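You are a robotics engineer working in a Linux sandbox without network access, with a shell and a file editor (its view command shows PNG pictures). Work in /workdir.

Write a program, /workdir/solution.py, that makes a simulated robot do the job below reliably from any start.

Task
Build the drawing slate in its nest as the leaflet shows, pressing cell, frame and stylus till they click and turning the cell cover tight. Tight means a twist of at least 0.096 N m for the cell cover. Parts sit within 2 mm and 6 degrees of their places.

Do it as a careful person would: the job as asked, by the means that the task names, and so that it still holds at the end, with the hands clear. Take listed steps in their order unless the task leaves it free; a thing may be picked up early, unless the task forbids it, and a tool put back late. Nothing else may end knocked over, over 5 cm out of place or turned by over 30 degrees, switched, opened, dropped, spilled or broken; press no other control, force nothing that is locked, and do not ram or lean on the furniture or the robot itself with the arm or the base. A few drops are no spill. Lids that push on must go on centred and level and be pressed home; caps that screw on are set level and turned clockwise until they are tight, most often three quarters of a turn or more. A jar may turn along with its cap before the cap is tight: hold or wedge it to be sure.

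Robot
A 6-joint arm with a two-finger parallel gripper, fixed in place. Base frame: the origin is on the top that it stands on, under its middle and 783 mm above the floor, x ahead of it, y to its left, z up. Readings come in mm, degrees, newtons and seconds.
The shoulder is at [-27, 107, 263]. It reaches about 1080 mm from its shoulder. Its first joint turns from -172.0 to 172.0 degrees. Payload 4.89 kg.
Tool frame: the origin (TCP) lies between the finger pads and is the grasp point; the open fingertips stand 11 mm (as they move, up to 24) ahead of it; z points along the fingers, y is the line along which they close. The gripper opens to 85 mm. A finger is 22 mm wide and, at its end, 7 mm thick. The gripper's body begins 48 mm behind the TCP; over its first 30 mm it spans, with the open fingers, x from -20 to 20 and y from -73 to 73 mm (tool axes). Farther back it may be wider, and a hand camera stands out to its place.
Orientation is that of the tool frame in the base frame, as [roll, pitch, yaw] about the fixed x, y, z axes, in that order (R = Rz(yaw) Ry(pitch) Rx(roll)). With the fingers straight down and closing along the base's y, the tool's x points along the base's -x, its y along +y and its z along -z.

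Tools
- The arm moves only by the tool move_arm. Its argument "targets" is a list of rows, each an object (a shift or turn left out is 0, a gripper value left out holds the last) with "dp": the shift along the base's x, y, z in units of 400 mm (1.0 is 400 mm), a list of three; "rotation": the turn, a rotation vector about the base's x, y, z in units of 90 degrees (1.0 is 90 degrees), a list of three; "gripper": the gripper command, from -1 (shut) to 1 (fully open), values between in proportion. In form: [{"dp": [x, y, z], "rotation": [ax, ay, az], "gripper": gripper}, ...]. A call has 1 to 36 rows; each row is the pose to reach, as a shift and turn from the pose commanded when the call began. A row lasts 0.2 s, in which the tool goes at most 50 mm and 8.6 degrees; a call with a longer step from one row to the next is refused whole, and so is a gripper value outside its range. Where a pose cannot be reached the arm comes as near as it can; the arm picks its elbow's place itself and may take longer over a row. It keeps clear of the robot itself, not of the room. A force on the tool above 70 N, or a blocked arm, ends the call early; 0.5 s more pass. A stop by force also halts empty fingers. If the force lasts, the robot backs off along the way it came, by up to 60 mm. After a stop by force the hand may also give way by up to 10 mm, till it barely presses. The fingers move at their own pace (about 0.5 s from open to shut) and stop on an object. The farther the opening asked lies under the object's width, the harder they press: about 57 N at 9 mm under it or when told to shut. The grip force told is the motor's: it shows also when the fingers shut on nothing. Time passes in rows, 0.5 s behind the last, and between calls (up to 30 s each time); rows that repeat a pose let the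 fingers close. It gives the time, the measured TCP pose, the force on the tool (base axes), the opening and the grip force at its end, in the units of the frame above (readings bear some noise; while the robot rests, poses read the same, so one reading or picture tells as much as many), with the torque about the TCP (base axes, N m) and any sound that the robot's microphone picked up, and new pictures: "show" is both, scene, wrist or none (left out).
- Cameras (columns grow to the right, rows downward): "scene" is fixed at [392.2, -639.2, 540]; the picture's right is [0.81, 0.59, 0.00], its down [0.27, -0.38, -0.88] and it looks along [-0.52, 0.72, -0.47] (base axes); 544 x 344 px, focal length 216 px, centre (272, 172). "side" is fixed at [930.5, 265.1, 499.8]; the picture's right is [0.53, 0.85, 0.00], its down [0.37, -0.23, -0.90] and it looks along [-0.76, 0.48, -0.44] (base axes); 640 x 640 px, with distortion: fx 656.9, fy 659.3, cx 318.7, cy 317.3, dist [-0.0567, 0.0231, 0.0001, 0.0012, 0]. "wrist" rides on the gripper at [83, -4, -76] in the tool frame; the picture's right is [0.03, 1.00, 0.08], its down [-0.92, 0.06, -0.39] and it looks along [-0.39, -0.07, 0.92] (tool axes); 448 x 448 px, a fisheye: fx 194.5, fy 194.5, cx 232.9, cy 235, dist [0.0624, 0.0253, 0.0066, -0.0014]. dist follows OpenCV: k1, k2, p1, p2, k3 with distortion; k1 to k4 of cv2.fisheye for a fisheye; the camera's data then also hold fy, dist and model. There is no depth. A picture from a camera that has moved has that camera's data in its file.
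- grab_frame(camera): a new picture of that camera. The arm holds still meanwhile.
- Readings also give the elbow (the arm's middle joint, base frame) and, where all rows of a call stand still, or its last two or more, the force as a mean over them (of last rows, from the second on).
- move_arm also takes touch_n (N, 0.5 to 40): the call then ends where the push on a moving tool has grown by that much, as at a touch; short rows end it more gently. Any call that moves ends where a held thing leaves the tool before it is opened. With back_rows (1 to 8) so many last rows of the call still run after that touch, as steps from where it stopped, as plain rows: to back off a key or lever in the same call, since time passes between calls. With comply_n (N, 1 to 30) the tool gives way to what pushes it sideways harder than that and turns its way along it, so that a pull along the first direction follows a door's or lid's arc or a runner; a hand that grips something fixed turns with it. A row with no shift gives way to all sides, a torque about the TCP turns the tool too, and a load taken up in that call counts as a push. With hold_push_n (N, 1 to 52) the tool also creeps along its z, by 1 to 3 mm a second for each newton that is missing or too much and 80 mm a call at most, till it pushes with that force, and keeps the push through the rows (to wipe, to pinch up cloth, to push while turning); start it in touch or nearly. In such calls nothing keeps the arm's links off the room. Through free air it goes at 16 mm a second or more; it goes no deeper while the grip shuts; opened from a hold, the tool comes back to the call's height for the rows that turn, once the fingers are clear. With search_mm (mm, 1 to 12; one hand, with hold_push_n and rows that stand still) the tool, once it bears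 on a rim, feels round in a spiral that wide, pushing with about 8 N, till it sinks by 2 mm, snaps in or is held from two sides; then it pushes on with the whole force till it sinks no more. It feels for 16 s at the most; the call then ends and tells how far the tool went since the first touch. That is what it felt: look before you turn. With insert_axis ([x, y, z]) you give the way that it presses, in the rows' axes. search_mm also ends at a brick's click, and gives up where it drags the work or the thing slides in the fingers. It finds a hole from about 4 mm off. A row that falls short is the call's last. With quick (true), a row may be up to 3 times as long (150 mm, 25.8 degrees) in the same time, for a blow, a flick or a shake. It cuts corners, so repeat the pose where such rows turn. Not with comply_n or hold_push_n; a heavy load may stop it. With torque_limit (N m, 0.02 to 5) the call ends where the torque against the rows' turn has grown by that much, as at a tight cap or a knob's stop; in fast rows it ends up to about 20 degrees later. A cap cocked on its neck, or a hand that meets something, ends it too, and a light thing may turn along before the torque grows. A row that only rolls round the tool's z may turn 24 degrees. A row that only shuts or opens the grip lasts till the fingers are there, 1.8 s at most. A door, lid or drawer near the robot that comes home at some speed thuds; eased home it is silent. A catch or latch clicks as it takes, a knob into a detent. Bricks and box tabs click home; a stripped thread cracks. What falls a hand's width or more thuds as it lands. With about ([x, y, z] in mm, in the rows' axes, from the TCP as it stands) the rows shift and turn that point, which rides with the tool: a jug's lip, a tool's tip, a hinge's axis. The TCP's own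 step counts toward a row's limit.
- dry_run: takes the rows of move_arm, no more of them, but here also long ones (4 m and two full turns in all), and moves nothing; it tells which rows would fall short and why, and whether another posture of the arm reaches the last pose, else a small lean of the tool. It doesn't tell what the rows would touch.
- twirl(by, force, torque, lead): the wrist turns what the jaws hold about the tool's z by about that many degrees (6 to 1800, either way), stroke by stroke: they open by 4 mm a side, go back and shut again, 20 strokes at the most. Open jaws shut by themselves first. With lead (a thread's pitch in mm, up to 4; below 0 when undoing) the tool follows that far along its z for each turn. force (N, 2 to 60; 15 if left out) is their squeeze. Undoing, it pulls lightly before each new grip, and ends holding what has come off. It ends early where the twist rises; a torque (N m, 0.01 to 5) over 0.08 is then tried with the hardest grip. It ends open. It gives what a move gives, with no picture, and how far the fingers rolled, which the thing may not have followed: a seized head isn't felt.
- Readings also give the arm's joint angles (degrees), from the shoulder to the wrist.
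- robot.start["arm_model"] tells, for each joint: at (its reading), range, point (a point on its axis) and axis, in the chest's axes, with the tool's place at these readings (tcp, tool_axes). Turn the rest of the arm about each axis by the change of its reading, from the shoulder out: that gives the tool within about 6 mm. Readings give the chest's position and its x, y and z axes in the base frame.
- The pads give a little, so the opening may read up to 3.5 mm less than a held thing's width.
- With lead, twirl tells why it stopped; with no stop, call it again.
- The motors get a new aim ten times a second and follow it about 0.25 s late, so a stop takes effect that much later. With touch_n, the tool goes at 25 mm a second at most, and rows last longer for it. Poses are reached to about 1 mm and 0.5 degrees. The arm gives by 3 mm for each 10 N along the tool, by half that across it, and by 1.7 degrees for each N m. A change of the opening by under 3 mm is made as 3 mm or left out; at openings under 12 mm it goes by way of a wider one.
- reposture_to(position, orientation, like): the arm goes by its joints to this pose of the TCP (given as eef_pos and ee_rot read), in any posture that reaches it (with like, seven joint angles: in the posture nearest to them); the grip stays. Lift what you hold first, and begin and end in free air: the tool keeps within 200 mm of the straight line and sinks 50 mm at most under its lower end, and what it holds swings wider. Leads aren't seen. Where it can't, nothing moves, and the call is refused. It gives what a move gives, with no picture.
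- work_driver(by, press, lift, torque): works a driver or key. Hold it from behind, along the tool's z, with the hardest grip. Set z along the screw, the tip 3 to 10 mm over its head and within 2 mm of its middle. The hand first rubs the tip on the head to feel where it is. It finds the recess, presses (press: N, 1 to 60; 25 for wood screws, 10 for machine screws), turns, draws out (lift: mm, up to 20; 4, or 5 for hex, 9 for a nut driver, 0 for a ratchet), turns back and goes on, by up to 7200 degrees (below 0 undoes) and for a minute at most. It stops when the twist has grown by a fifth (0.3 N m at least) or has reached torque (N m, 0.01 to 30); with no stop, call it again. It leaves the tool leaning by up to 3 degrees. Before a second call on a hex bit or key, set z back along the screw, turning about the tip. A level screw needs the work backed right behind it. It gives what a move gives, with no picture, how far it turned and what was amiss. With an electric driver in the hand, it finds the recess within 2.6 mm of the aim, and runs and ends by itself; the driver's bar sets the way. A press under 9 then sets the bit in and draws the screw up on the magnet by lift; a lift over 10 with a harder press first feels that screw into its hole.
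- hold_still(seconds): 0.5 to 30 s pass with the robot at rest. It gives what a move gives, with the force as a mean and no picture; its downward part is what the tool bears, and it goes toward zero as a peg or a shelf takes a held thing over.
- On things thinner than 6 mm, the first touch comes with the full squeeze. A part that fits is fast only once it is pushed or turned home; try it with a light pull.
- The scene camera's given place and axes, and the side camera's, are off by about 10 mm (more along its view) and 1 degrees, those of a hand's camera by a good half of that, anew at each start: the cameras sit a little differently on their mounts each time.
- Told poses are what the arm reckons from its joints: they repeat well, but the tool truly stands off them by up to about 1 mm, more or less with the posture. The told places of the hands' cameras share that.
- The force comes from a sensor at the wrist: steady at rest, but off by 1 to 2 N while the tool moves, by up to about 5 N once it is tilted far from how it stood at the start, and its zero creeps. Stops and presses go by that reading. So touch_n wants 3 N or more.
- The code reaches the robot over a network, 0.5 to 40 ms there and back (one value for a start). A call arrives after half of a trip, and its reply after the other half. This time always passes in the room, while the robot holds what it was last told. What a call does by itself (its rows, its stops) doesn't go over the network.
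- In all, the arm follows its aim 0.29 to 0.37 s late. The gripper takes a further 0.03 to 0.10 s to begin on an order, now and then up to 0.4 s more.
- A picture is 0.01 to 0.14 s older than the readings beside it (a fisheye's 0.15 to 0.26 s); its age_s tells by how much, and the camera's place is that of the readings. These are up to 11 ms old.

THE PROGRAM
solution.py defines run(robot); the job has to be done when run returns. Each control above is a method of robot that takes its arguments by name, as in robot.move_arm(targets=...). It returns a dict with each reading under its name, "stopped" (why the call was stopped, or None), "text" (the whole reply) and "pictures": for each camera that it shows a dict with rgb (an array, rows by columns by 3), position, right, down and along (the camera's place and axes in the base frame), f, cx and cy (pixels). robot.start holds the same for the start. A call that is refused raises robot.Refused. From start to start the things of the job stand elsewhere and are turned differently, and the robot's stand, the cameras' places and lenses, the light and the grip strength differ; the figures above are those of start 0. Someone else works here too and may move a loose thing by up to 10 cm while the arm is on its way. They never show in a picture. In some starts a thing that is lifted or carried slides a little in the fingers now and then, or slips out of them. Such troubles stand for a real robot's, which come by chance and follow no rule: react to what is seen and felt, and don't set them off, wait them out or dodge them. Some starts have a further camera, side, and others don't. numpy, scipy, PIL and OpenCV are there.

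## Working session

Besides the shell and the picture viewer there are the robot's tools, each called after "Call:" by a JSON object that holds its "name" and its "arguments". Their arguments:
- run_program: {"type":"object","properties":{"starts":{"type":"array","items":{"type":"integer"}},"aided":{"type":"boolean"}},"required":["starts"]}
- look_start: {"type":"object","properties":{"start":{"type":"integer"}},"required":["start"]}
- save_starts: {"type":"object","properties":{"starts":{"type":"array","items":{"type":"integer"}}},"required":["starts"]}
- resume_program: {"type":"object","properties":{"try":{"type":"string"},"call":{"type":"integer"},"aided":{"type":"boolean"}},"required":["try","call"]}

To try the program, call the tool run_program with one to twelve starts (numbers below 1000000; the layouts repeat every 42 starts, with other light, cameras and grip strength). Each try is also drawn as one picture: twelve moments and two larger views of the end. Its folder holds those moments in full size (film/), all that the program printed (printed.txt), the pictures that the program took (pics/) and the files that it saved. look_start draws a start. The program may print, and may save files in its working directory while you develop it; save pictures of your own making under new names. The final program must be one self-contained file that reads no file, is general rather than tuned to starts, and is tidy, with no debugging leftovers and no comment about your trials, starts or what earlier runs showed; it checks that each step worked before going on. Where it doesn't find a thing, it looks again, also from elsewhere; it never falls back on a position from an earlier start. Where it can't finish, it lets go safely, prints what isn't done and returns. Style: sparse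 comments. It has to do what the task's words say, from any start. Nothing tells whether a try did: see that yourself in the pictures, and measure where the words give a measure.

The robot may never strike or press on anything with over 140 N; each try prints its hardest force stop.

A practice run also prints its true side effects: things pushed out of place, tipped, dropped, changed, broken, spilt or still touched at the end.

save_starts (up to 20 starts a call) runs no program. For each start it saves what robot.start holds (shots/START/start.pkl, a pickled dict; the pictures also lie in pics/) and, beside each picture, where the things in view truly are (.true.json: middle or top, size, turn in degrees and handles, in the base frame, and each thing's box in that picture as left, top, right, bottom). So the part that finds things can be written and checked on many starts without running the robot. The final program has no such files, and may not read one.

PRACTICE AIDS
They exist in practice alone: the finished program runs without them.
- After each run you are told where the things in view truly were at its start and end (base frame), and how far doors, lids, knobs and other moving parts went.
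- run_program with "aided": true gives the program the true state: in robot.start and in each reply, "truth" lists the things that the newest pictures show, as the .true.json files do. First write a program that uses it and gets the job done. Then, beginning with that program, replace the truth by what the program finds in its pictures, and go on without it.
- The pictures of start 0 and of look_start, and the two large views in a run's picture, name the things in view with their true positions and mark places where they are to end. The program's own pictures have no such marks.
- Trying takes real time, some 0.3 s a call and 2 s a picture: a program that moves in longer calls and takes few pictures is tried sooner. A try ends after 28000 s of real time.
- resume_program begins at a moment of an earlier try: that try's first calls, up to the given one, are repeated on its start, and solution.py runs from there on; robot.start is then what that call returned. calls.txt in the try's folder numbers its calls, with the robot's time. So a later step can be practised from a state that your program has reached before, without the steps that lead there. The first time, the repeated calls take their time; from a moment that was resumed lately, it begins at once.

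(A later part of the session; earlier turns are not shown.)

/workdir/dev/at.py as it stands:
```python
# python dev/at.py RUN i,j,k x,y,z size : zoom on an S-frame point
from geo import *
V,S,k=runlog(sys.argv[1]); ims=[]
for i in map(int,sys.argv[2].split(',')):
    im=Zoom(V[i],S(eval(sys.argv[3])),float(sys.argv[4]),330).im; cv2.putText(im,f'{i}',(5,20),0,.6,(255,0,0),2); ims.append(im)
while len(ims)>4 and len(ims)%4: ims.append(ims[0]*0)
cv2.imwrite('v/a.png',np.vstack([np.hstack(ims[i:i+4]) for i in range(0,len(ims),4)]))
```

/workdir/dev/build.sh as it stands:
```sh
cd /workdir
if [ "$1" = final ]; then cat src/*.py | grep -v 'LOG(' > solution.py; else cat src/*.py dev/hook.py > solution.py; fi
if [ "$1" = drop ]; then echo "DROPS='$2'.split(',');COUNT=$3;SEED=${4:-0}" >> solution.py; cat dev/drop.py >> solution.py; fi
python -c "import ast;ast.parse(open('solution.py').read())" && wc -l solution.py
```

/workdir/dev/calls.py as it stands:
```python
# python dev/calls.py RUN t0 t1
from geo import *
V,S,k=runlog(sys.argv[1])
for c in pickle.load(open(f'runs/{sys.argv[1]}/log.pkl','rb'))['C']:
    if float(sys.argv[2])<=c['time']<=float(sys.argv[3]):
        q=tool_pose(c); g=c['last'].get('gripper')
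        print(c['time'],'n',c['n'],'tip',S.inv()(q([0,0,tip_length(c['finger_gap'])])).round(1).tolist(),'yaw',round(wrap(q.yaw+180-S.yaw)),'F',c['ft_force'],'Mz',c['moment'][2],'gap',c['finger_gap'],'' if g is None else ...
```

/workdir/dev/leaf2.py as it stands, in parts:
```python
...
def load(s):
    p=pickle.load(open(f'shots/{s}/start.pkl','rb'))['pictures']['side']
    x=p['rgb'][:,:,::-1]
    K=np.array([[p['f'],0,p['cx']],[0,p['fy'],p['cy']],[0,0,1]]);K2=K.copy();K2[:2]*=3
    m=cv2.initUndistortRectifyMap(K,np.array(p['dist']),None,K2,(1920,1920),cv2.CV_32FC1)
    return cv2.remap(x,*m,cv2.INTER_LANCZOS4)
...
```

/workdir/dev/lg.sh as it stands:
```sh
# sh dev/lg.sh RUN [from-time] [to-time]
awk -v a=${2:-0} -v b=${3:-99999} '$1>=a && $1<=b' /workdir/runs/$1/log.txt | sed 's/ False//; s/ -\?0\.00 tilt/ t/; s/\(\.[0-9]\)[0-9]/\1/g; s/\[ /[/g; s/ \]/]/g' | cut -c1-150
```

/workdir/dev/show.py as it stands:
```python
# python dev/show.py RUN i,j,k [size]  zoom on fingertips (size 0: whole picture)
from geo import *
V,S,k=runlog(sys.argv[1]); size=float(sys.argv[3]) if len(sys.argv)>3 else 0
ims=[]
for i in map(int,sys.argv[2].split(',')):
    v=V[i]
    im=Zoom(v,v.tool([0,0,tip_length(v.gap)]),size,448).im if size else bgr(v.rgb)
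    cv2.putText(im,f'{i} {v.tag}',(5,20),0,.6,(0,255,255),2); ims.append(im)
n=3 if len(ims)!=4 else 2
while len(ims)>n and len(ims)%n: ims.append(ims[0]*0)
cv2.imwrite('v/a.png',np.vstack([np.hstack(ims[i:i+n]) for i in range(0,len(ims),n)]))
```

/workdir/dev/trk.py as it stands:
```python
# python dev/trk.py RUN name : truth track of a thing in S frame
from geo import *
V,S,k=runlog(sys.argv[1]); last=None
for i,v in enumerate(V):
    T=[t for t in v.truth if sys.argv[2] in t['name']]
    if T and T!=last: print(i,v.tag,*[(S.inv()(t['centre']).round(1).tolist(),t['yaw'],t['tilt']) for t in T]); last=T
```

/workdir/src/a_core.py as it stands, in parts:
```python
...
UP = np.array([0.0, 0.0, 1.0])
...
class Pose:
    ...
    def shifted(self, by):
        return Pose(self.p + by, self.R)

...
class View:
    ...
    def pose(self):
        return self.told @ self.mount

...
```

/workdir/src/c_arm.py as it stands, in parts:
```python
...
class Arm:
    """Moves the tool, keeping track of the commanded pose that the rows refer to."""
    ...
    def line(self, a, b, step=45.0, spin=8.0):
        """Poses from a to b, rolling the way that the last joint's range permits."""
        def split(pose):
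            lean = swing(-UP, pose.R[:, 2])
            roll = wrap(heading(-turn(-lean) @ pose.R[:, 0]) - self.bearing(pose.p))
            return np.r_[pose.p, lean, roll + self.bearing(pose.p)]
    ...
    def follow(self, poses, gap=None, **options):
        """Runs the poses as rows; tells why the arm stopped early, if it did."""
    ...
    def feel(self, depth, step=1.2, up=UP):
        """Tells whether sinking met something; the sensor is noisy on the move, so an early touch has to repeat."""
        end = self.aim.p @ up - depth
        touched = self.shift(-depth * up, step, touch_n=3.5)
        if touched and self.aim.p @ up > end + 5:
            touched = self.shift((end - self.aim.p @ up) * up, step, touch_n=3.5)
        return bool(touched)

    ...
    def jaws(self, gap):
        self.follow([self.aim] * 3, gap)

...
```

```bash
cd /workdir; python dev/sum.py 049 | cut -c1-150 | grep -v 'in the way'; python dev/trk.py 049_start81 stylus; sh dev/lg.sh 049_start78 60 200 | cut -c1-140
```

```text
049_start103 snaps 3 twist ['1.60'] repokes 0 slid [] cost ['265:35', '432:103', '824:30'] Fmax 45 ok
049_start104 snaps 3 twist ['1.60'] repokes 0 slid [] cost [] Fmax 15 ok
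049_start75 snaps 3 twist ['1.40'] repokes 0 slid [] cost ['206:86'] Fmax 45 ok
      545 #78 screen it slipped out of the fingers
049_start76 snaps 3 twist ['1.60'] repokes 0 slid ['537:2.00', '613:3.00'] cost ['881:114'] Fmax 34 [('erase key', [0.1, 0.2, 0.6], 180)]
      493 #62 key it slipped out of the fingers
049_start77 snaps 3 twist ['1.70'] repokes 0 slid [] cost [] Fmax 37 ok
049_start78 snaps 0 twist [] repokes 0 slid [] cost ['120:28', '147:79', '175:81', '194:94', '221:92', '244:105', '274:107', '297:89', '324:119', '343
      112 #19 magnet it slipped out of the fingers
      138 #23 magnet the magnet was not gripped
049_start79 snaps 3 twist ['1.80'] repokes 0 slid [] cost ['671:28'] Fmax 44 ok
049_start80 snaps 3 twist ['1.60'] repokes 0 slid [] cost ['753:66'] Fmax 33 ok
049_start81 snaps 2 twist ['1.70'] repokes 0 slid [] cost ['382:31', '854:25'] Fmax 27 [('erase key', [-0.3, 1.1, 0.1], 90), ('stylus', [142.3, -510.6
049_start82 snaps 3 twist ['1.90'] repokes 0 slid [] cost ['317:94'] Fmax 39 ok
049_start83 snaps 3 twist ['1.50'] repokes 0 slid [] cost ['95:32', '214:44'] Fmax 36 ok
049_start96 snaps 3 twist ['1.60'] repokes 6 slid ['446:2.00'] cost ['164:25', '241:31', '483:25'] Fmax 34 ok
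0  ([-327.2, -174.6, 2.2], 169.0, 15)
97 stylus:grip ([-327.2, -174.6, 2.2], 169.0, 13)
98 stylus:shelved ([-328.2, -174.4, 13.2], -166.0, 13)
99  ([121.0, -475.3, -783.1], 170.0, 122)
   89 #17 inspect magnet [-63. -142.5 4.3] -83.6 0.0 [0.8 0.8] | err [0.0 -0.5 -1.0] t 0
   89 #17 choose 3.3 18.2 [0. 0. 24.5] lean 0.0 yaw 30.0
   93 #18 pre [-0.0 0.0 0.1] [0.8 0.7 0.9] | err [-0.0 -0.5 -0.9] t 0
  107 #19 grip [0.6 0. -0.0] -0.3 18.0 | hand [-0.9 0.2 -3.2] -127 tilt 0
  112 #19 TROUBLE magnet it slipped out of the fingers
  120 #21 inspect magnet [-50.3 17.1 4.7] -83.5 0.0 [0.7 0.6] | err [0.7 -0.1 -0.3] t 169
  120 #21 CHECK magnet [-9.8 17.1 2.2] -83.5 0.1
  120 #21 choose 28.0 18.2 [1.5 5.8 24.5] lean 0.0 yaw -45.0
  124 #22 pre [-0.0 0. -0.0] [0.7 0.6 0.6] | err [0.7 -0.1 -0.3] t 169
  135 #22 touched 0.5
  138 #23 grip [-0.2 0. -3.1] -3.9 0.1 | hand [3.9 11.6 2.3] 159 tilt 180
  138 #23 TROUBLE magnet the magnet was not gripped
  147 #25 inspect magnet [-46.1 28.4 1.8] -83.5 0.0 [0.7 0.7] | err [-0.0 0.3 -1.1] t 180
  147 #25 choose 79.7 18.2 [0. 0. 24.5] lean 0.0 yaw -30.0
  152 #26 pre [-0.0 -0.0 0.1] [0.7 0.7 0.6] | err [-0.1 0.2 -1.0] t 180
  167 #26 touched 6.6
  167 #26 TROUBLE magnet something is in the way beside the magnet
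  175 #28 inspect magnet [-46.1 28.6 1.9] -83.8 0.0 [0.8 0.7] | err [0.6 0.3 -1.0] t 180
  175 #28 choose 81.7 18.2 [0. 0. 24.5] lean 0.0 yaw -30.0
  181 #29 pre [-0.0 0.0 0.2] [0.7 0.7 0.7] | err [0.6 0.3 -0.8] t 180
  185 #29 touched 6.5
  185 #29 TROUBLE magnet something is in the way beside the magnet
  194 #31 inspect magnet [-46.2 28.5 1.9] -83.5 0.0 [0.8 0.6] | err [0.8 0.2 -1.0] t 180
  194 #31 choose 94.7 18.2 [0. 0. 24.5] lean 0.0 yaw 0.0
  200 #32 pre [-0.0 0.0 0.2] [0.8 0.6 0.8] | err [0.8 0.2 -0.7] t 180
```

```bash
cd /workdir; sh dev/lg.sh 049_start81 850 890 | cut -c1-150; python dev/calls.py 049_start81 866 885 | cut -c1-130; grep -n 'key' -A0 runs/049_start81/log.txt | head -1 | cut -c1-14; python dev/trk.py 049_start81 key; python dev/show.py 049_start81 95,97,98 440
```

```text
  854 #95 inspect stylus [-327.5 -174.9 -2.0] 160.1 0.5 [0.7 0.7] | err [-0.2 -0.3 -0.1] 0.5 tilt 15
  854 #95 choose 25.5 8.3 [0. 0. 25.2] lean 0.0 yaw 5.1
  858 #96 pre [-0.0 0.0 0.0] [0.7 0.8 0.7] | err [-0.3 -0.3 -0.0] 0.4 tilt 15
  866 #97 grip [0.1 0. -0.1] -0.4 34.7 | hand [-0.5 -0.0 -3.2] 0 tilt 13
  872 #98 shelved [-0.4 0.4 11.4] | hand [0.1 0.0 -2.8] -1 tilt 13
866.0 n 3 tip [-327.8, -174.4, -1.0] yaw -20 F [-0.4, -1.0, -0.1] Mz -0.01 gap 7.9 4.3 34.7   
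867.8 n 5 tip [-328.1, -174.6, 11.2] yaw -20 F [-0.6, -1.1, -0.5] Mz -0.01 gap 7.9  34.4   
870.0 n 8 tip [-328.3, -174.7, 11.2] yaw 5 F [0.0, -0.7, 0.0] Mz 0.03 gap 7.9  34.5   
871.1 n 22 tip [-328.2, -174.5, 10.4] yaw 5 F [0.0, -1.0, 0.0] Mz 0.01 gap 7.9  34.5 {'touch_n': 3.5} stopped in row 3: the force 
872.2 n 21 tip [-328.1, -174.5, 10.4] yaw 5 F [-0.1, -1.1, 0.6] Mz 0.01 gap 7.9  35.0 {'touch_n': 3.5} stopped in row 3: the force
873.7 n 3 tip [-328.1, -174.5, 10.4] yaw 5 F [-0.3, -1.0, 0.1] Mz 0.02 gap 12.8 13.3 0.0   thud
875.6 n 6 tip [-327.9, -174.7, 26.6] yaw 5 F [0.0, -1.0, -0.7] Mz -0.01 gap 12.8  0.1   
876.9 n 3 tip [-328.0, -174.9, 35.7] yaw 5 F [-0.5, -1.0, -0.3] Mz 0.0 gap 12.8  0.0   
879.4 n 6 tip [-246.6, -179.8, 59.4] yaw 0 F [-0.2, -0.9, -0.4] Mz 0.0 gap 85.2 85.0 0.0   
882.9 n 13 tip [26.0, 62.1, 104.1] yaw 2 F [-0.3, -1.5, -0.2] Mz 0.01 gap 85.2 85.0 0.0   
55:  455 #58 i
0  ([187.5, -193.7, -1.7], -54.0, 0)
60 key:grip ([187.5, -193.7, -0.7], -53.0, 0)
61 key:carried ([55.2, -18.8, 29.9], -74.0, 0)
62  ([55.2, -18.8, 25.9], -74.0, 0)
63  ([55.2, -18.8, 15.9], -73.0, 0)
65  ([56.2, -18.9, 15.9], -73.0, 0)
92  ([55.2, -18.8, 16.9], -107.0, 94)
94  ([55.4, -17.8, 15.9], -148.0, 90)
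```

View /workdir/v/a.png

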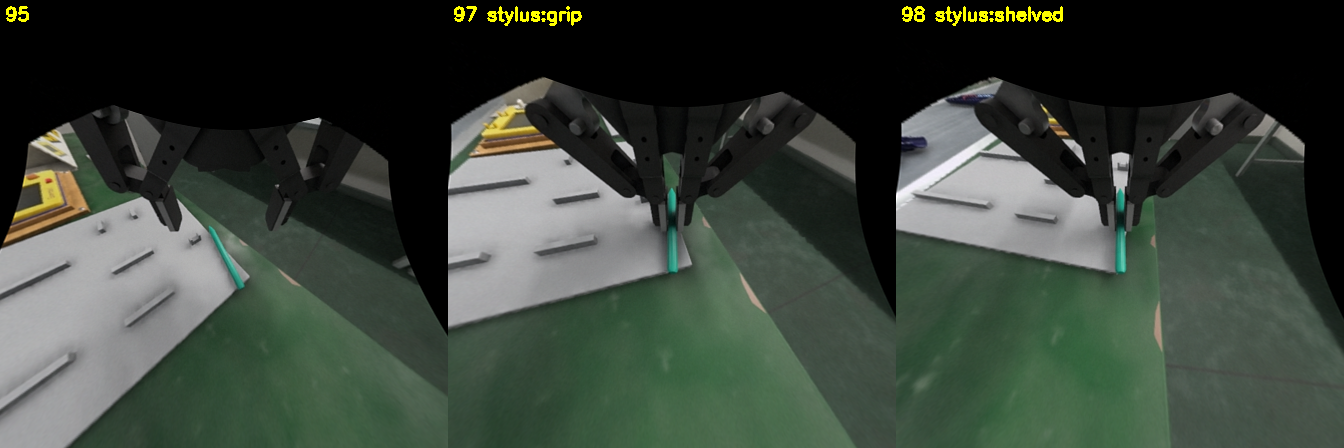

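```bash
cd /workdir && grep -E ' #(7[89]|8[0-9]|9[0-4]) ' runs/049_start81/log.txt | grep -v 'twist\|brisk' | cut -c1-125; grep -n -B6 -A1 'HEIGHT frame' runs/036_start28/log.txt | cut -c1-110
```

```text
  592 #78 pre [ 0.04 -0.1 -0.05] [0.8 0.71 0.75] | err [ 0.01 -0.51 1.05] 0.30 tilt 4
  601 #79 grip [-0.22 0. -0.23] -0.17 17.00 | hand [ -6.48 -37.38 -4.01] 180 tilt 4
  607 #80 carried -0.17 | hand [ -6.17 -37.33 -4.36] 180 tilt 1
  625 #81 poke 0 0 [ 0.36 0.27 -1.58] slid 0.00
  636 #83 inspect frame [ 0.01 -0.78 11.75] 0.02 0.58 [0.68 0.63] False | err [ 0.54 -0.16 0.77] 0.39 tilt 0
  636 #83 CHECK frame [ 0.01 -0.78 1.86] 0.02 0.69
  643 #83 press frame 1.40
  645 #83 push 8 1.08 
  647 #83 push 14 0.80 
  649 #83 push 20 0.59 
  651 #83 push 27 -0.52 snap
  655 #83 HEIGHT frame 0.12 snap
  662 #85 inspect frame [ 0.3 -0.52 10.59] 0.10 0.34 [0.73 0.63] False | err [-0.21 0.1 0.61] 0.47 tilt 0
  662 #85 CHECK frame [ 0.3 -0.52 0.69] 0.10 0.41
  668 #87 inspect cover [ 70.54 -155.83 -2.51] -1.40 0.00 [0.82 0.61] False | err [ 0.41 -0.68 -0.61] 0.00 tilt 0
  668 #87 choose 2.03 29.37 [ 0. 0. 24.75] lean 0.00 yaw -59.90
  672 #88 pre [ 0.02 -0.05 -0.25] [0.8 0.63 0.58] | err [ 0.43 -0.73 -0.86] -0.00 tilt 0
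  681 #89 grip [ 0.39 -0. 0.11] -0.17 21.10 | hand [ 0.48 -0.03 -7.02] 74 tilt 0
  687 #90 carried -0.17 | hand [-0.05 -0. -6.52] 75 tilt 0
  695 #91 poke 0 0 [ 0.2 0.07 -1.72] slid 0.00
  711 #93 inspect cover [55.29 16.36 16.45] 16.42 0.00 [0.81 0.59] False | err [-0.67 -0.31 -0.28] 0.00 tilt 0
  711 #93 CHECK cover [-0.19 0.63 1.8 ] 16.32 0.00
  724 #93 stroke 76 6.00 4.90 0.30 [-0.1, -0.7, -0.2] 0.40 0.30
  738 #93 turned 112.24 7.60 0.30 
  760 #93 stroke 62 6.00 26.04 -0.84 [-0.5, -0.7, 0.0] 0.20 0.30
  771 #93 turned 91.24 6.33 0.20 
  791 #93 stroke 61 6.00 4.90 0.30 [-0.6, -1.6, 0.0] 0.30 0.00
  802 #93 turned 90.24 5.74 0.20 
  815 #93 stroke 61 6.00 26.04 -0.84 [0.0, -0.8, -0.1] 0.10 0.20
  834 #93 turned 77.24 5.93 1.90 
  845 #93 press cover -0.22
  847 #93 HEIGHT cover -0.22 
81-  631 #84 inspect frame [-0.22 -0.51 10.72] 0.24 1.06 [0.47 0.52 0.39] False | err [-0.35 0.42 0.41] -0.17 
82-  631 #84 CHECK frame [-0.22 -0.51 1.36] 0.24 1.07
83-  640 #84 press frame 1.34
84-  642 #84 push 8 1.04 
85-  644 #84 push 14 0.69 
86-  646 #84 push 20 -0.29 snap
87:  648 #84 HEIGHT frame -0.00 snap
88-  649 #84 TROUBLE frame it slipped out of the fingers
89-  657 #86 inspect frame [ 0.61 -0.35 9.16] 0.06 1.21 [0.49 0.48] False | err [ 0.21 0.13 -0.14] -0.35 tilt 
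90-  657 #86 CHECK frame [ 0.61 -0.35 -0.19] 0.06 1.26
91-  662 #88 inspect frame [ 0.6 -0.04 8.39] 0.03 2.78 [0.47 0.55] False | err [ 0.11 0.2 -0.92] -0.38 tilt 0
92-  662 #88 CHECK frame [ 0.6 -0.04 -0.97] 0.03 2.79
93-  670 #88 press frame 0.32
94:  671 #88 HEIGHT frame 0.32 snap
95-  680 #90 inspect frame [ 0.24 -0.31 8.99] 0.05 3.35 [0.46 0.47] False | err [ 0.11 -0.23 -0.32] -0.36 tilt
```

```bash
cd /workdir && python dev/calls.py 049_start81 690 712 | cut -c1-135; grep -E ' #(9[2-8]) ' runs/036_start28/log.txt | grep -v 'twist\|brisk' | cut -c1-100 | head -7; python dev/trk.py 036_start28 key | tail -3;  python dev/at.py 049_start81 90,91,92,94 55,-5,18 80
```

```text
690.6 n 5 tip [55.0, 16.4, 25.7] yaw -60 F [-0.4, -1.1, -0.6] Mz 0.02 gap 29.2  20.8   
692.3 n 5 tip [55.0, 16.3, 25.7] yaw -60 F [0.0, -1.0, -0.3] Mz 0.01 gap 29.2  21.3   
695.3 n 13 tip [55.2, 16.2, 17.3] yaw -60 F [-0.1, -1.2, 0.8] Mz 0.03 gap 29.2  21.2 {'touch_n': 3.5} stopped in row 12: the force on t
696.8 n 3 tip [55.2, 16.2, 17.7] yaw -60 F [-0.1, -1.3, 0.0] Mz 0.02 gap 34.0 34.4 0.1   
698.7 n 6 tip [55.2, 16.2, 33.2] yaw -60 F [-0.2, -1.1, -0.6] Mz 0.01 gap 34.0  0.1   
700.0 n 3 tip [55.2, 16.4, 36.1] yaw -60 F [-0.1, -1.5, -0.5] Mz -0.01 gap 34.0  0.1   
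703.4 n 13 tip [25.9, -59.9, 35.8] yaw -107 F [-0.3, -1.2, -0.1] Mz -0.01 gap 34.0  0.0   
705.4 n 5 tip [26.2, -59.9, 41.2] yaw -107 F [-0.2, -1.4, 0.1] Mz 0.02 gap 84.8 85.0 0.0   
709.7 n 13 tip [55.2, 16.4, 48.9] yaw -62 F [-0.3, -1.2, -0.1] Mz 0.02 gap 84.8  0.0   
711.4 n 5 tip [54.8, 16.0, 40.7] yaw -62 F [-1.1, -1.2, 0.0] Mz 0.02 gap 84.8 85.0 0.0   
  686 #92 inspect cover [ 49.76 -190.78 -7.83] 128.42 0.00 [0.7 0.63] False | err [0.26 0.4 0.12] -0
  686 #92 choose 64.21 27.77 [ 0. 0. 24.82] lean 0.00 yaw -44.95
  720 #93 pre [ 0.07 0.03 -0.02] [0.69 0.63 0.68] | err [0.33 0.43 0.1 ] -0.00 tilt 0
  727 #94 grip [-0.08 0. 0.22] -0.17 22.90 | hand [ 0.13 -0.67 -5.84] 31 tilt 1
  731 #95 carried -0.17 | hand [ 0.01 0.2 -5.94] 28 tilt 1
  739 #96 poke 0 0 [-0.19 -0.13 -1.72] slid 1.50
66  ([53.2, -17.8, 14.7], 52.0, 0)
74  ([52.5, -18.6, 14.7], 52.0, 0)
97  ([40.5, -18.6, 22.7], -2.0, 0)
```

View /workdir/v/a.png

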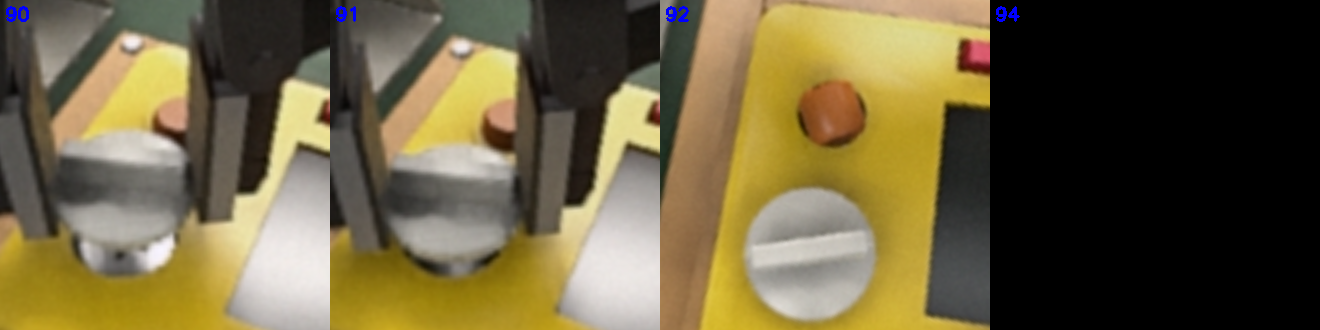

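```bash
cd /workdir; cat > dev/hop.py <<'E'
import glob,pickle,re,sys,numpy as np
row=[]
for f in sorted(glob.glob(f'runs/{sys.argv[1]}*/log.txt')):
    r=f.split('/')[1]
    if int(r[:3])<33: continue
    T=open(f).read().splitlines(); name=None; D=None
    for l in T:
        w=l.split()
        if len(w)>3 and w[2]=='inspect': name=w[3]
        if len(w)>3 and w[2]=='choose': yaw=w[-1]
        if len(w)>3 and w[2]=='poke' and name=='cover':
            D=D or pickle.load(open(f[:-3]+'pkl','rb')); L=D['L']; i=int(w[1][1:])
            def g(i,n,step):
                for j in range(i,i+4*step,step):
                    for t in (L[j]['truth'] or []) if 0<=j<len(L) else []:
                        if t['name']==n: return t
            a,b=g(i,'erase key',-1),g(i+1,'erase key',1); c,d=g(i,'cell cover',-1),g(i+1,'cell cover',1)
            if a and b: row.append('%s y%d key%d cov%d'%(r.replace('_start','/')[1:],float(yaw),(b['yaw']-a['yaw']+180)%360-180,(d['yaw']-c['yaw']+180)%360-180))
print('; '.join(row))
E
python dev/hop.py '0[34]'
```

```text
33/0 y-59 key0 cov1; 33/10 y-59 key2 cov0; 33/11 y-44 key0 cov0; 33/7 y-74 key0 cov0; 33/8 y-59 key3 cov0; 33/9 y-59 key0 cov0; 34/12 y-59 key-1 cov1; 34/13 y-59 key1 cov-1; 34/14 y-45 key1 cov1; 34/15 y-59 key0 cov0; 34/18 y14 key0 cov-1; 34/19 y-45 key2 cov-1; 34/21 y-44 key0 cov-1; 34/22 y-59 key0 cov1; 35/23 y-59 key0 cov0; 35/25 y-44 key0 cov0; 35/27 y-59 key0 cov0; 35/28 y-45 key0 cov-1; 35/29 y-44 key0 cov0; 35/30 y-59 key0 cov0; 35/31 y-60 key-2 cov0; 35/33 y-59 key0 cov0; 36/28 y-44 key-54 cov0; 36/34 y-44 key-4 cov0; 36/35 y-44 key-2 cov0; 36/36 y135 key0 cov0; 36/37 y0 key0 cov0; 36/38 y-29 key-15 cov1; 36/39 y-59 key0 cov0; 36/40 y-59 key-2 cov0; 36/41 y-59 key-3 cov0; 37/45 y-59 key0 cov0; 40/46 y-44 key0 cov1; 40/50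 y-60 key0 cov0; 43/48 y-74 key0 cov0; 43/48 y-74 key0 cov0; 43/48 y-74 key0 cov-1; 43/48 y-74 key0 cov1; 43/48 y-74 key0 cov0; 43/48 y-74 key0 cov0; 43/48 y-74 key1 cov1; 44/49 y-74 key0 cov0; 47/58 y120 key0 cov0; 47/59 y-60 key0 cov1; 47/62 y-89 key1 cov0; 47/66 y-74 key0 cov0; 47/70 y-74 key8 cov-1; 47/86 y-59 key0 cov0; 48/51 y-59 key0 cov0; 48/52 y-59 key0 cov0; 48/53 y-45 key0 cov0; 48/54 y-59 key0 cov0; 48/57 y-59 key0 cov0; 48/61 y-14 key0 cov0; 48/67 y-45 key0 cov-1; 48/68 y-44 key0 cov0; 48/69 y-59 key-5 cov0; 48/71 y135 key-3 cov0; 48/72 y-59 key1 cov0; 48/74 y-59 key0 cov1; 49/103 y-14 key-3 cov0; 49/104 y-89 key0 cov-1; 49/75 y-59 key0 cov0; 49/76 y-44 key0 cov0; 49/77 y-44 key0 cov1; 49/79 y-59 key0 cov-1; 49/80 y-30 key1 cov0; 49/81 y-59 key-34 cov1; 49/82 y-59 key0 cov0; 49/83 y-60 key1 cov0; 49/96 y119 key2 cov1
```

```bash
cd /workdir; grep -nE '69[0-9]\.' runs/049_start81/calls.txt | cut -c1-100; cat > dev/exp_cov.py <<'E'

def run(robot):
    arm=Arm(robot); top=arm.pose; w=arm.gap; last=[None]; out=[]
    def T(tag):
        t={x['name']:x for x in robot.grab_frame(camera='wrist')['truth']}; k=t['erase key']; c=t['cell cover']; s=t.get('lock slider',k)
        out.append('%s z%.1f F%.0f k%d/%d c%d/%d%s'%(tag,arm.pose.p[2]-top.p[2],arm.reply['ft_force'][2],k['yaw'],k['tilt'],c['centre'][2],c['tilt'],arm.sounds)); arm.sounds=''
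    T('0')
    for i in range(2):
        arm.feel(13,1.0); T('touch')
        arm.follow(arm.line(arm.aim,top,2)+[top]*2); T('up')
    arm.feel(13,1.0); T('touch')
    for i in range(3):
        arm.jaws(w+5); T('open')
        arm.jaws(w-4); T('shut')
        arm.follow(arm.line(arm.aim,top,2)+[top]*2); T('up')
        arm.feel(13,1.0); T('touch')
    print('; '.join(out))
E
cat src/a_core.py src/c_arm.py dev/exp_cov.py > solution.py
```

```text
398:398 690.6 s move_arm
399:399 692.3 s move_arm
400:400 692.3 s grab_frame
401:401 695.3 s move_arm
402:402 696.8 s move_arm
403:403 698.7 s move_arm
```

Call:
{"name": "resume_program", "arguments": {"try": "049_start81", "call": 399, "aided": true}}

```text
start 81: the program crashed; ended at 692 s after 0 calls; force stops 0; side effects: slate lid is still touched; picture: runs/050_start81/film.png
truly, at the start (base frame, mm): round magnet middle [741.0, 37.0, 9.0], turned 14.0 degrees; round magnet middle [831.0, 64.0, 9.0], turned 8.0 degrees; slate circuit board middle [629.0, 85.0, 11.0], turned -6.0 degrees; erase key middle [998.0, 49.0, 0.0], turned -54.0 degrees; lock slider middle [876.0, 159.0, 11.0], turned -53.0 degrees; screen panel middle [507.0, 83.0, 10.0], turned -175.0 degrees; coin cell middle [924.0, 87.0, 8.0], turned 6.0 degrees; slate frame middle [557.0, 240.0, 10.0], turned 118.0 degrees; cell cover middle [876.0, 68.0, 7.0], turned -173.0 degrees; stylus middle [487.0, -16.0, 4.0], turned 169.0 degrees; slate parts board middle [555.0, 118.0, 3.0], turned 3.0 degrees
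truly, at the end (base frame, mm): round magnet middle [786.0, 210.0, 7.0], turned 50.0 degrees; round magnet middle [740.0, 203.0, 7.0], turned 46.0 degrees; slate circuit board middle [837.0, 218.0, 12.0], turned 11.0 degrees; erase key middle [840.0, 200.0, 18.0], turned -73.0 degrees; lock slider middle [805.0, 173.0, 14.0], turned -171.0 degrees; screen panel middle [764.0, 206.0, 14.0], turned -171.0 degrees; coin cell middle [833.0, 234.0, 13.0], turned 11.0 degrees; slate frame middle [782.0, 209.0, 19.0], turned 9.0 degrees; cell cover middle [833.0, 235.0, 34.0], turned -156.0 degrees; stylus middle [487.0, -16.0, 4.0], turned 169.0 degrees; slate back middle [782.0, 209.0, 9.0], turned 9.0 degrees; small parts board middle [855.0, 65.0, 0.0], turned 14.0 degrees; slate leaflet middle [1104.0, 271.0, 130.0], turned 8.0 degrees; battery middle [880.0, 532.0, 4.0], turned -176.0 degrees; slate parts board middle [555.0, 118.0, 3.0], turned 3.0 degrees; front shell middle [835.0, 537.0, 4.0], turned 2.0 degrees
Traceback (most recent call last):
  File "solution.py", line 412, in run
    arm=Arm(robot); top=arm.pose; w=arm.gap; last=[None]; out=[]
  File "solution.py", line 250, in __init__
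    camera = robot.start["pictures"]["wrist"]
             ~~~~~~~~~~~~~~~~~~~~~~~^^^^^^^^^
KeyError: 'wrist'
```

```bash
cd /workdir && sed -i "s/^    arm=Arm(robot);/    robot.start['pictures']=robot.grab_frame(camera='wrist')['pictures']; arm=Arm(robot);/" dev/exp_cov.py && cat src/a_core.py src/c_arm.py dev/exp_cov.py > solution.py
```

```text
(no output)
```

Call:
{"name": "resume_program", "arguments": {"try": "049_start81", "call": 399, "aided": true}}

```text
start 81: the program ran to its end; ended at 730 s after 37 calls; force stops 0; side effects: slate lid is still touched; picture: runs/051_start81/film.png
truly, at the start (base frame, mm): round magnet middle [741.0, 37.0, 9.0], turned 14.0 degrees; round magnet middle [831.0, 64.0, 9.0], turned 8.0 degrees; slate circuit board middle [629.0, 85.0, 11.0], turned -6.0 degrees; erase key middle [998.0, 49.0, 0.0], turned -54.0 degrees; lock slider middle [876.0, 159.0, 11.0], turned -53.0 degrees; screen panel middle [507.0, 83.0, 10.0], turned -175.0 degrees; coin cell middle [924.0, 87.0, 8.0], turned 6.0 degrees; slate frame middle [557.0, 240.0, 10.0], turned 118.0 degrees; cell cover middle [876.0, 68.0, 7.0], turned -173.0 degrees; stylus middle [487.0, -16.0, 4.0], turned 169.0 degrees; slate parts board middle [555.0, 118.0, 3.0], turned 3.0 degrees
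truly, at the end (base frame, mm): erase key middle [840.0, 199.0, 18.0], turned -28.0 degrees; lock slider middle [804.0, 173.0, 14.0], turned -171.0 degrees; screen panel middle [763.0, 206.0, 14.0], turned -171.0 degrees; slate frame middle [781.0, 210.0, 19.0], turned 9.0 degrees; cell cover middle [834.0, 234.0, 26.0], turned -154.0 degrees; stylus middle [487.0, -16.0, 4.0], turned 169.0 degrees; slate back middle [781.0, 210.0, 9.0], turned 9.0 degrees; small parts board middle [855.0, 65.0, 0.0], turned 14.0 degrees; slate leaflet middle [1104.0, 271.0, 130.0], turned 8.0 degrees; battery middle [880.0, 532.0, 4.0], turned -176.0 degrees; slate parts board middle [555.0, 118.0, 3.0], turned 3.0 degrees; front shell middle [835.0, 537.0, 4.0], turned 2.0 degrees; toy handle number three middle [879.0, 544.0, 0.0], turned -176.0 degrees; battery middle [561.0, 451.0, 4.0], turned -167.0 degrees; toy handle number two middle [558.0, 462.0, 0.0], turned -167.0 degrees; front shell middle [516.0, 449.0, 4.0], turned 11.0 degrees
0 z0.0 F-0 k-73/0 c34/0; touch z-8.3 F0 k-34/144 c26/0; up z-0.2 F-0 k-35/144 c34/0; touch z-8.1 F1 k-36/143 c26/0; up z-0.3 F-1 k-36/143 c34/0; touch z-8.5 F1 k-36/144 c26/0; open z-8.3 F-0 k-36/144 c26/0; shut z-8.1 F-0 k-35/146 c26/0; up z0.3 F-0 k-35/146 c34/0; touch z-8.2 F0 k-28/180 c26/0; open z-8.2 F-0 k-28/180 c26/0; shut z-8.1 F-0 k-28/180 c26/0; up z-0.2 F-2 k-28/180 c33/0; touch z-7.9 F1 k-28/180 c26/0; open z-7.9 F0 k-28/180 c26/0; shut z-7.8 F0 k-28/180 c26/0; up z-0.9 F-2 k-28/180 c33/0; touch z-8.1 F0 k-28/180 c26/0
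```

```bash
cd /workdir; python - <<'E'
s=open('dev/exp_cov.py').read(); i=s.index("    T('0')")
s=s[:i]+'''    def go(z,step=1.0): g=top.shifted(z*UP); arm.follow(arm.line(arm.aim,g,step)+[g]*2)
    T('0')
    for i,d in enumerate((1.5,1.5,1,1,1,.6,.6,2)):
        go(-8.2+d); T('|low')
        arm.jaws(w+5); T('open')
        go(-8.2); arm.jaws(w-4); go(0); T('up')
    print('; '.join(out))
'''
open('dev/exp_cov.py','w').write(s)
E
cat src/a_core.py src/c_arm.py dev/exp_cov.py > solution.py
```

```text
(no output)
```

Call:
{"name": "resume_program", "arguments": {"try": "049_start81", "call": 399, "aided": true}}

```text
start 81: the program ran to its end; ended at 771 s after 66 calls; force stops 0; side effects: slate lid is still touched; picture: runs/052_start81/film.png
truly, at the start (base frame, mm): round magnet middle [741.0, 37.0, 9.0], turned 14.0 degrees; round magnet middle [831.0, 64.0, 9.0], turned 8.0 degrees; slate circuit board middle [629.0, 85.0, 11.0], turned -6.0 degrees; erase key middle [998.0, 49.0, 0.0], turned -54.0 degrees; lock slider middle [876.0, 159.0, 11.0], turned -53.0 degrees; screen panel middle [507.0, 83.0, 10.0], turned -175.0 degrees; coin cell middle [924.0, 87.0, 8.0], turned 6.0 degrees; slate frame middle [557.0, 240.0, 10.0], turned 118.0 degrees; cell cover middle [876.0, 68.0, 7.0], turned -173.0 degrees; stylus middle [487.0, -16.0, 4.0], turned 169.0 degrees; slate parts board middle [555.0, 118.0, 3.0], turned 3.0 degrees
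truly, at the end (base frame, mm): erase key middle [840.0, 201.0, 18.0], turned -73.0 degrees; lock slider middle [804.0, 173.0, 14.0], turned -170.0 degrees; screen panel middle [763.0, 206.0, 14.0], turned -170.0 degrees; coin cell middle [833.0, 235.0, 13.0], turned 11.0 degrees; slate frame middle [781.0, 210.0, 19.0], turned 9.0 degrees; cell cover middle [835.0, 232.0, 33.0], turned -131.0 degrees; stylus middle [487.0, -16.0, 4.0], turned 169.0 degrees; slate back middle [781.0, 210.0, 9.0], turned 9.0 degrees; small parts board middle [855.0, 65.0, 0.0], turned 14.0 degrees; slate leaflet middle [1104.0, 271.0, 130.0], turned 8.0 degrees; battery middle [880.0, 532.0, 4.0], turned -176.0 degrees; slate parts board middle [555.0, 118.0, 3.0], turned 3.0 degrees; front shell middle [835.0, 537.0, 4.0], turned 2.0 degrees; toy handle number three middle [879.0, 544.0, 0.0], turned -176.0 degrees; battery middle [561.0, 451.0, 4.0], turned -167.0 degrees; toy handle number two middle [558.0, 462.0, 0.0], turned -167.0 degrees
0 z0.0 F-0 k-73/0 c34/0; |low z-6.5 F0 k-73/0 c28/0; open z-6.5 F0 k-73/0 c26/0; up z0.2 F-1 k-73/0 c34/0; |low z-6.5 F-1 k-73/0 c28/0; open z-6.5 F-0 k-73/0 c26/0; up z-0.4 F-0 k-73/0 c34/0; |low z-7.0 F-0 k-73/0 c27/0; open z-7.0 F-0 k-73/0 c26/0; up z0.1 F-0 k-73/0 c34/0; |low z-6.8 F-0 k-73/0 c27/0; open z-6.9 F-0 k-73/0 c26/0; up z-0.1 F-0 k-73/0 c34/0; |low z-6.9 F0 k-73/0 c27/0; open z-7.0 F0 k-73/0 c26/12; up z0.1 F-0 k-73/0 c34/12; |low z-7.4 F-0 k-73/0 c27/12; open z-7.5 F0 k-73/0 c26/19; up z0.1 F-0 k-73/0 c34/19; |low z-7.1 F-0 k-73/0 c26/19; open z-7.1 F-0 k-73/0 c25/23; up z0.5 F-0 k-73/0 c34/23; |low z-5.8 F-1 k-73/0 c28/23; open z-5.8 F-0 k-73/0 c25/20; up z0.1 F-0 k-73/0 c33/20
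```

```bash
cd /workdir
cat dev/mkresume.py; grep -n 'inspect cover' runs/049_start81/log.txt | head -1 | cut -c1-30
```

```text
# python dev/mkresume.py RUN T : after build.sh, append the state of RUN at the trouble at time T; prints the call to resume from
from geo import *
import base64
run,t=sys.argv[1],float(sys.argv[2]); d=pickle.load(open(f'runs/{run}/log.pkl','rb')); B=[b for b in d['B'] if b['t']<=t][-1]
st=pickle.load(open(f"shots/{int(run.split('start')[1])%42}/start.pkl",'rb'))
X=dict(B=B,S=d['L'][0]['S'],mount=d['L'][-1]['mount'],balance=d['L'][-1]['balance'],model=st['arm_model'])
open('solution.py','a').write('''
import base64
_X=pickle.loads(base64.b64decode(%r))
def _ri(self,robot):
    robot.start=dict(robot.r.start,pictures=robot.grab_frame(camera='wrist')['pictures'],arm_model=_X['model'],truth=[1]); _i(self,robot)
    n=len(_X['B']['seated']); self.done,self.todo=self.todo[:n],self.todo[n:%s]
Job.__init__=_ri
def _rb(b,arm):
    B=_X['B']; b.arm=arm; b.slate=Pose(*_X['S'][:2]); b.scale=_X['S'][2]; b.parts=make_parts(b.scale); b.posts=B['posts']; b.to_leaflet=Pose(*B['leaf']); b.surveys=1
    arm.room=lambda p: box_distance(b.to_leaflet(p) - [230, 2, 160], [230, 5, 165]); arm.exits=b.exits; arm.mount=Pose(*_X['mount']); arm.balance=_X['balance']
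    un=lambda x: Sighting(b.parts[x['name']],Pose(x['p'],x['R']),x['views'])
    b.leads={n:[un(x) for x in l] for n,l in B['leads'].items()}; b.seated=[un(x) for x in B['seated']]; n=B['seen']['name']; b.strayed={n}
    b.leads[n][0].pose=Pose([*arm.pose.p[:2],b.slate.p[2]])
Bench.__init__=_rb
'''%(base64.b64encode(pickle.dumps(X)),'n+1' if 'all' not in sys.argv else ''))
print([l.split()[0] for l in open(f'runs/{run}/calls.txt') if 'move_arm' in l and float(l.split()[1])<=t+.6][-1])
91:  668 #87 inspect cover [ 7
```

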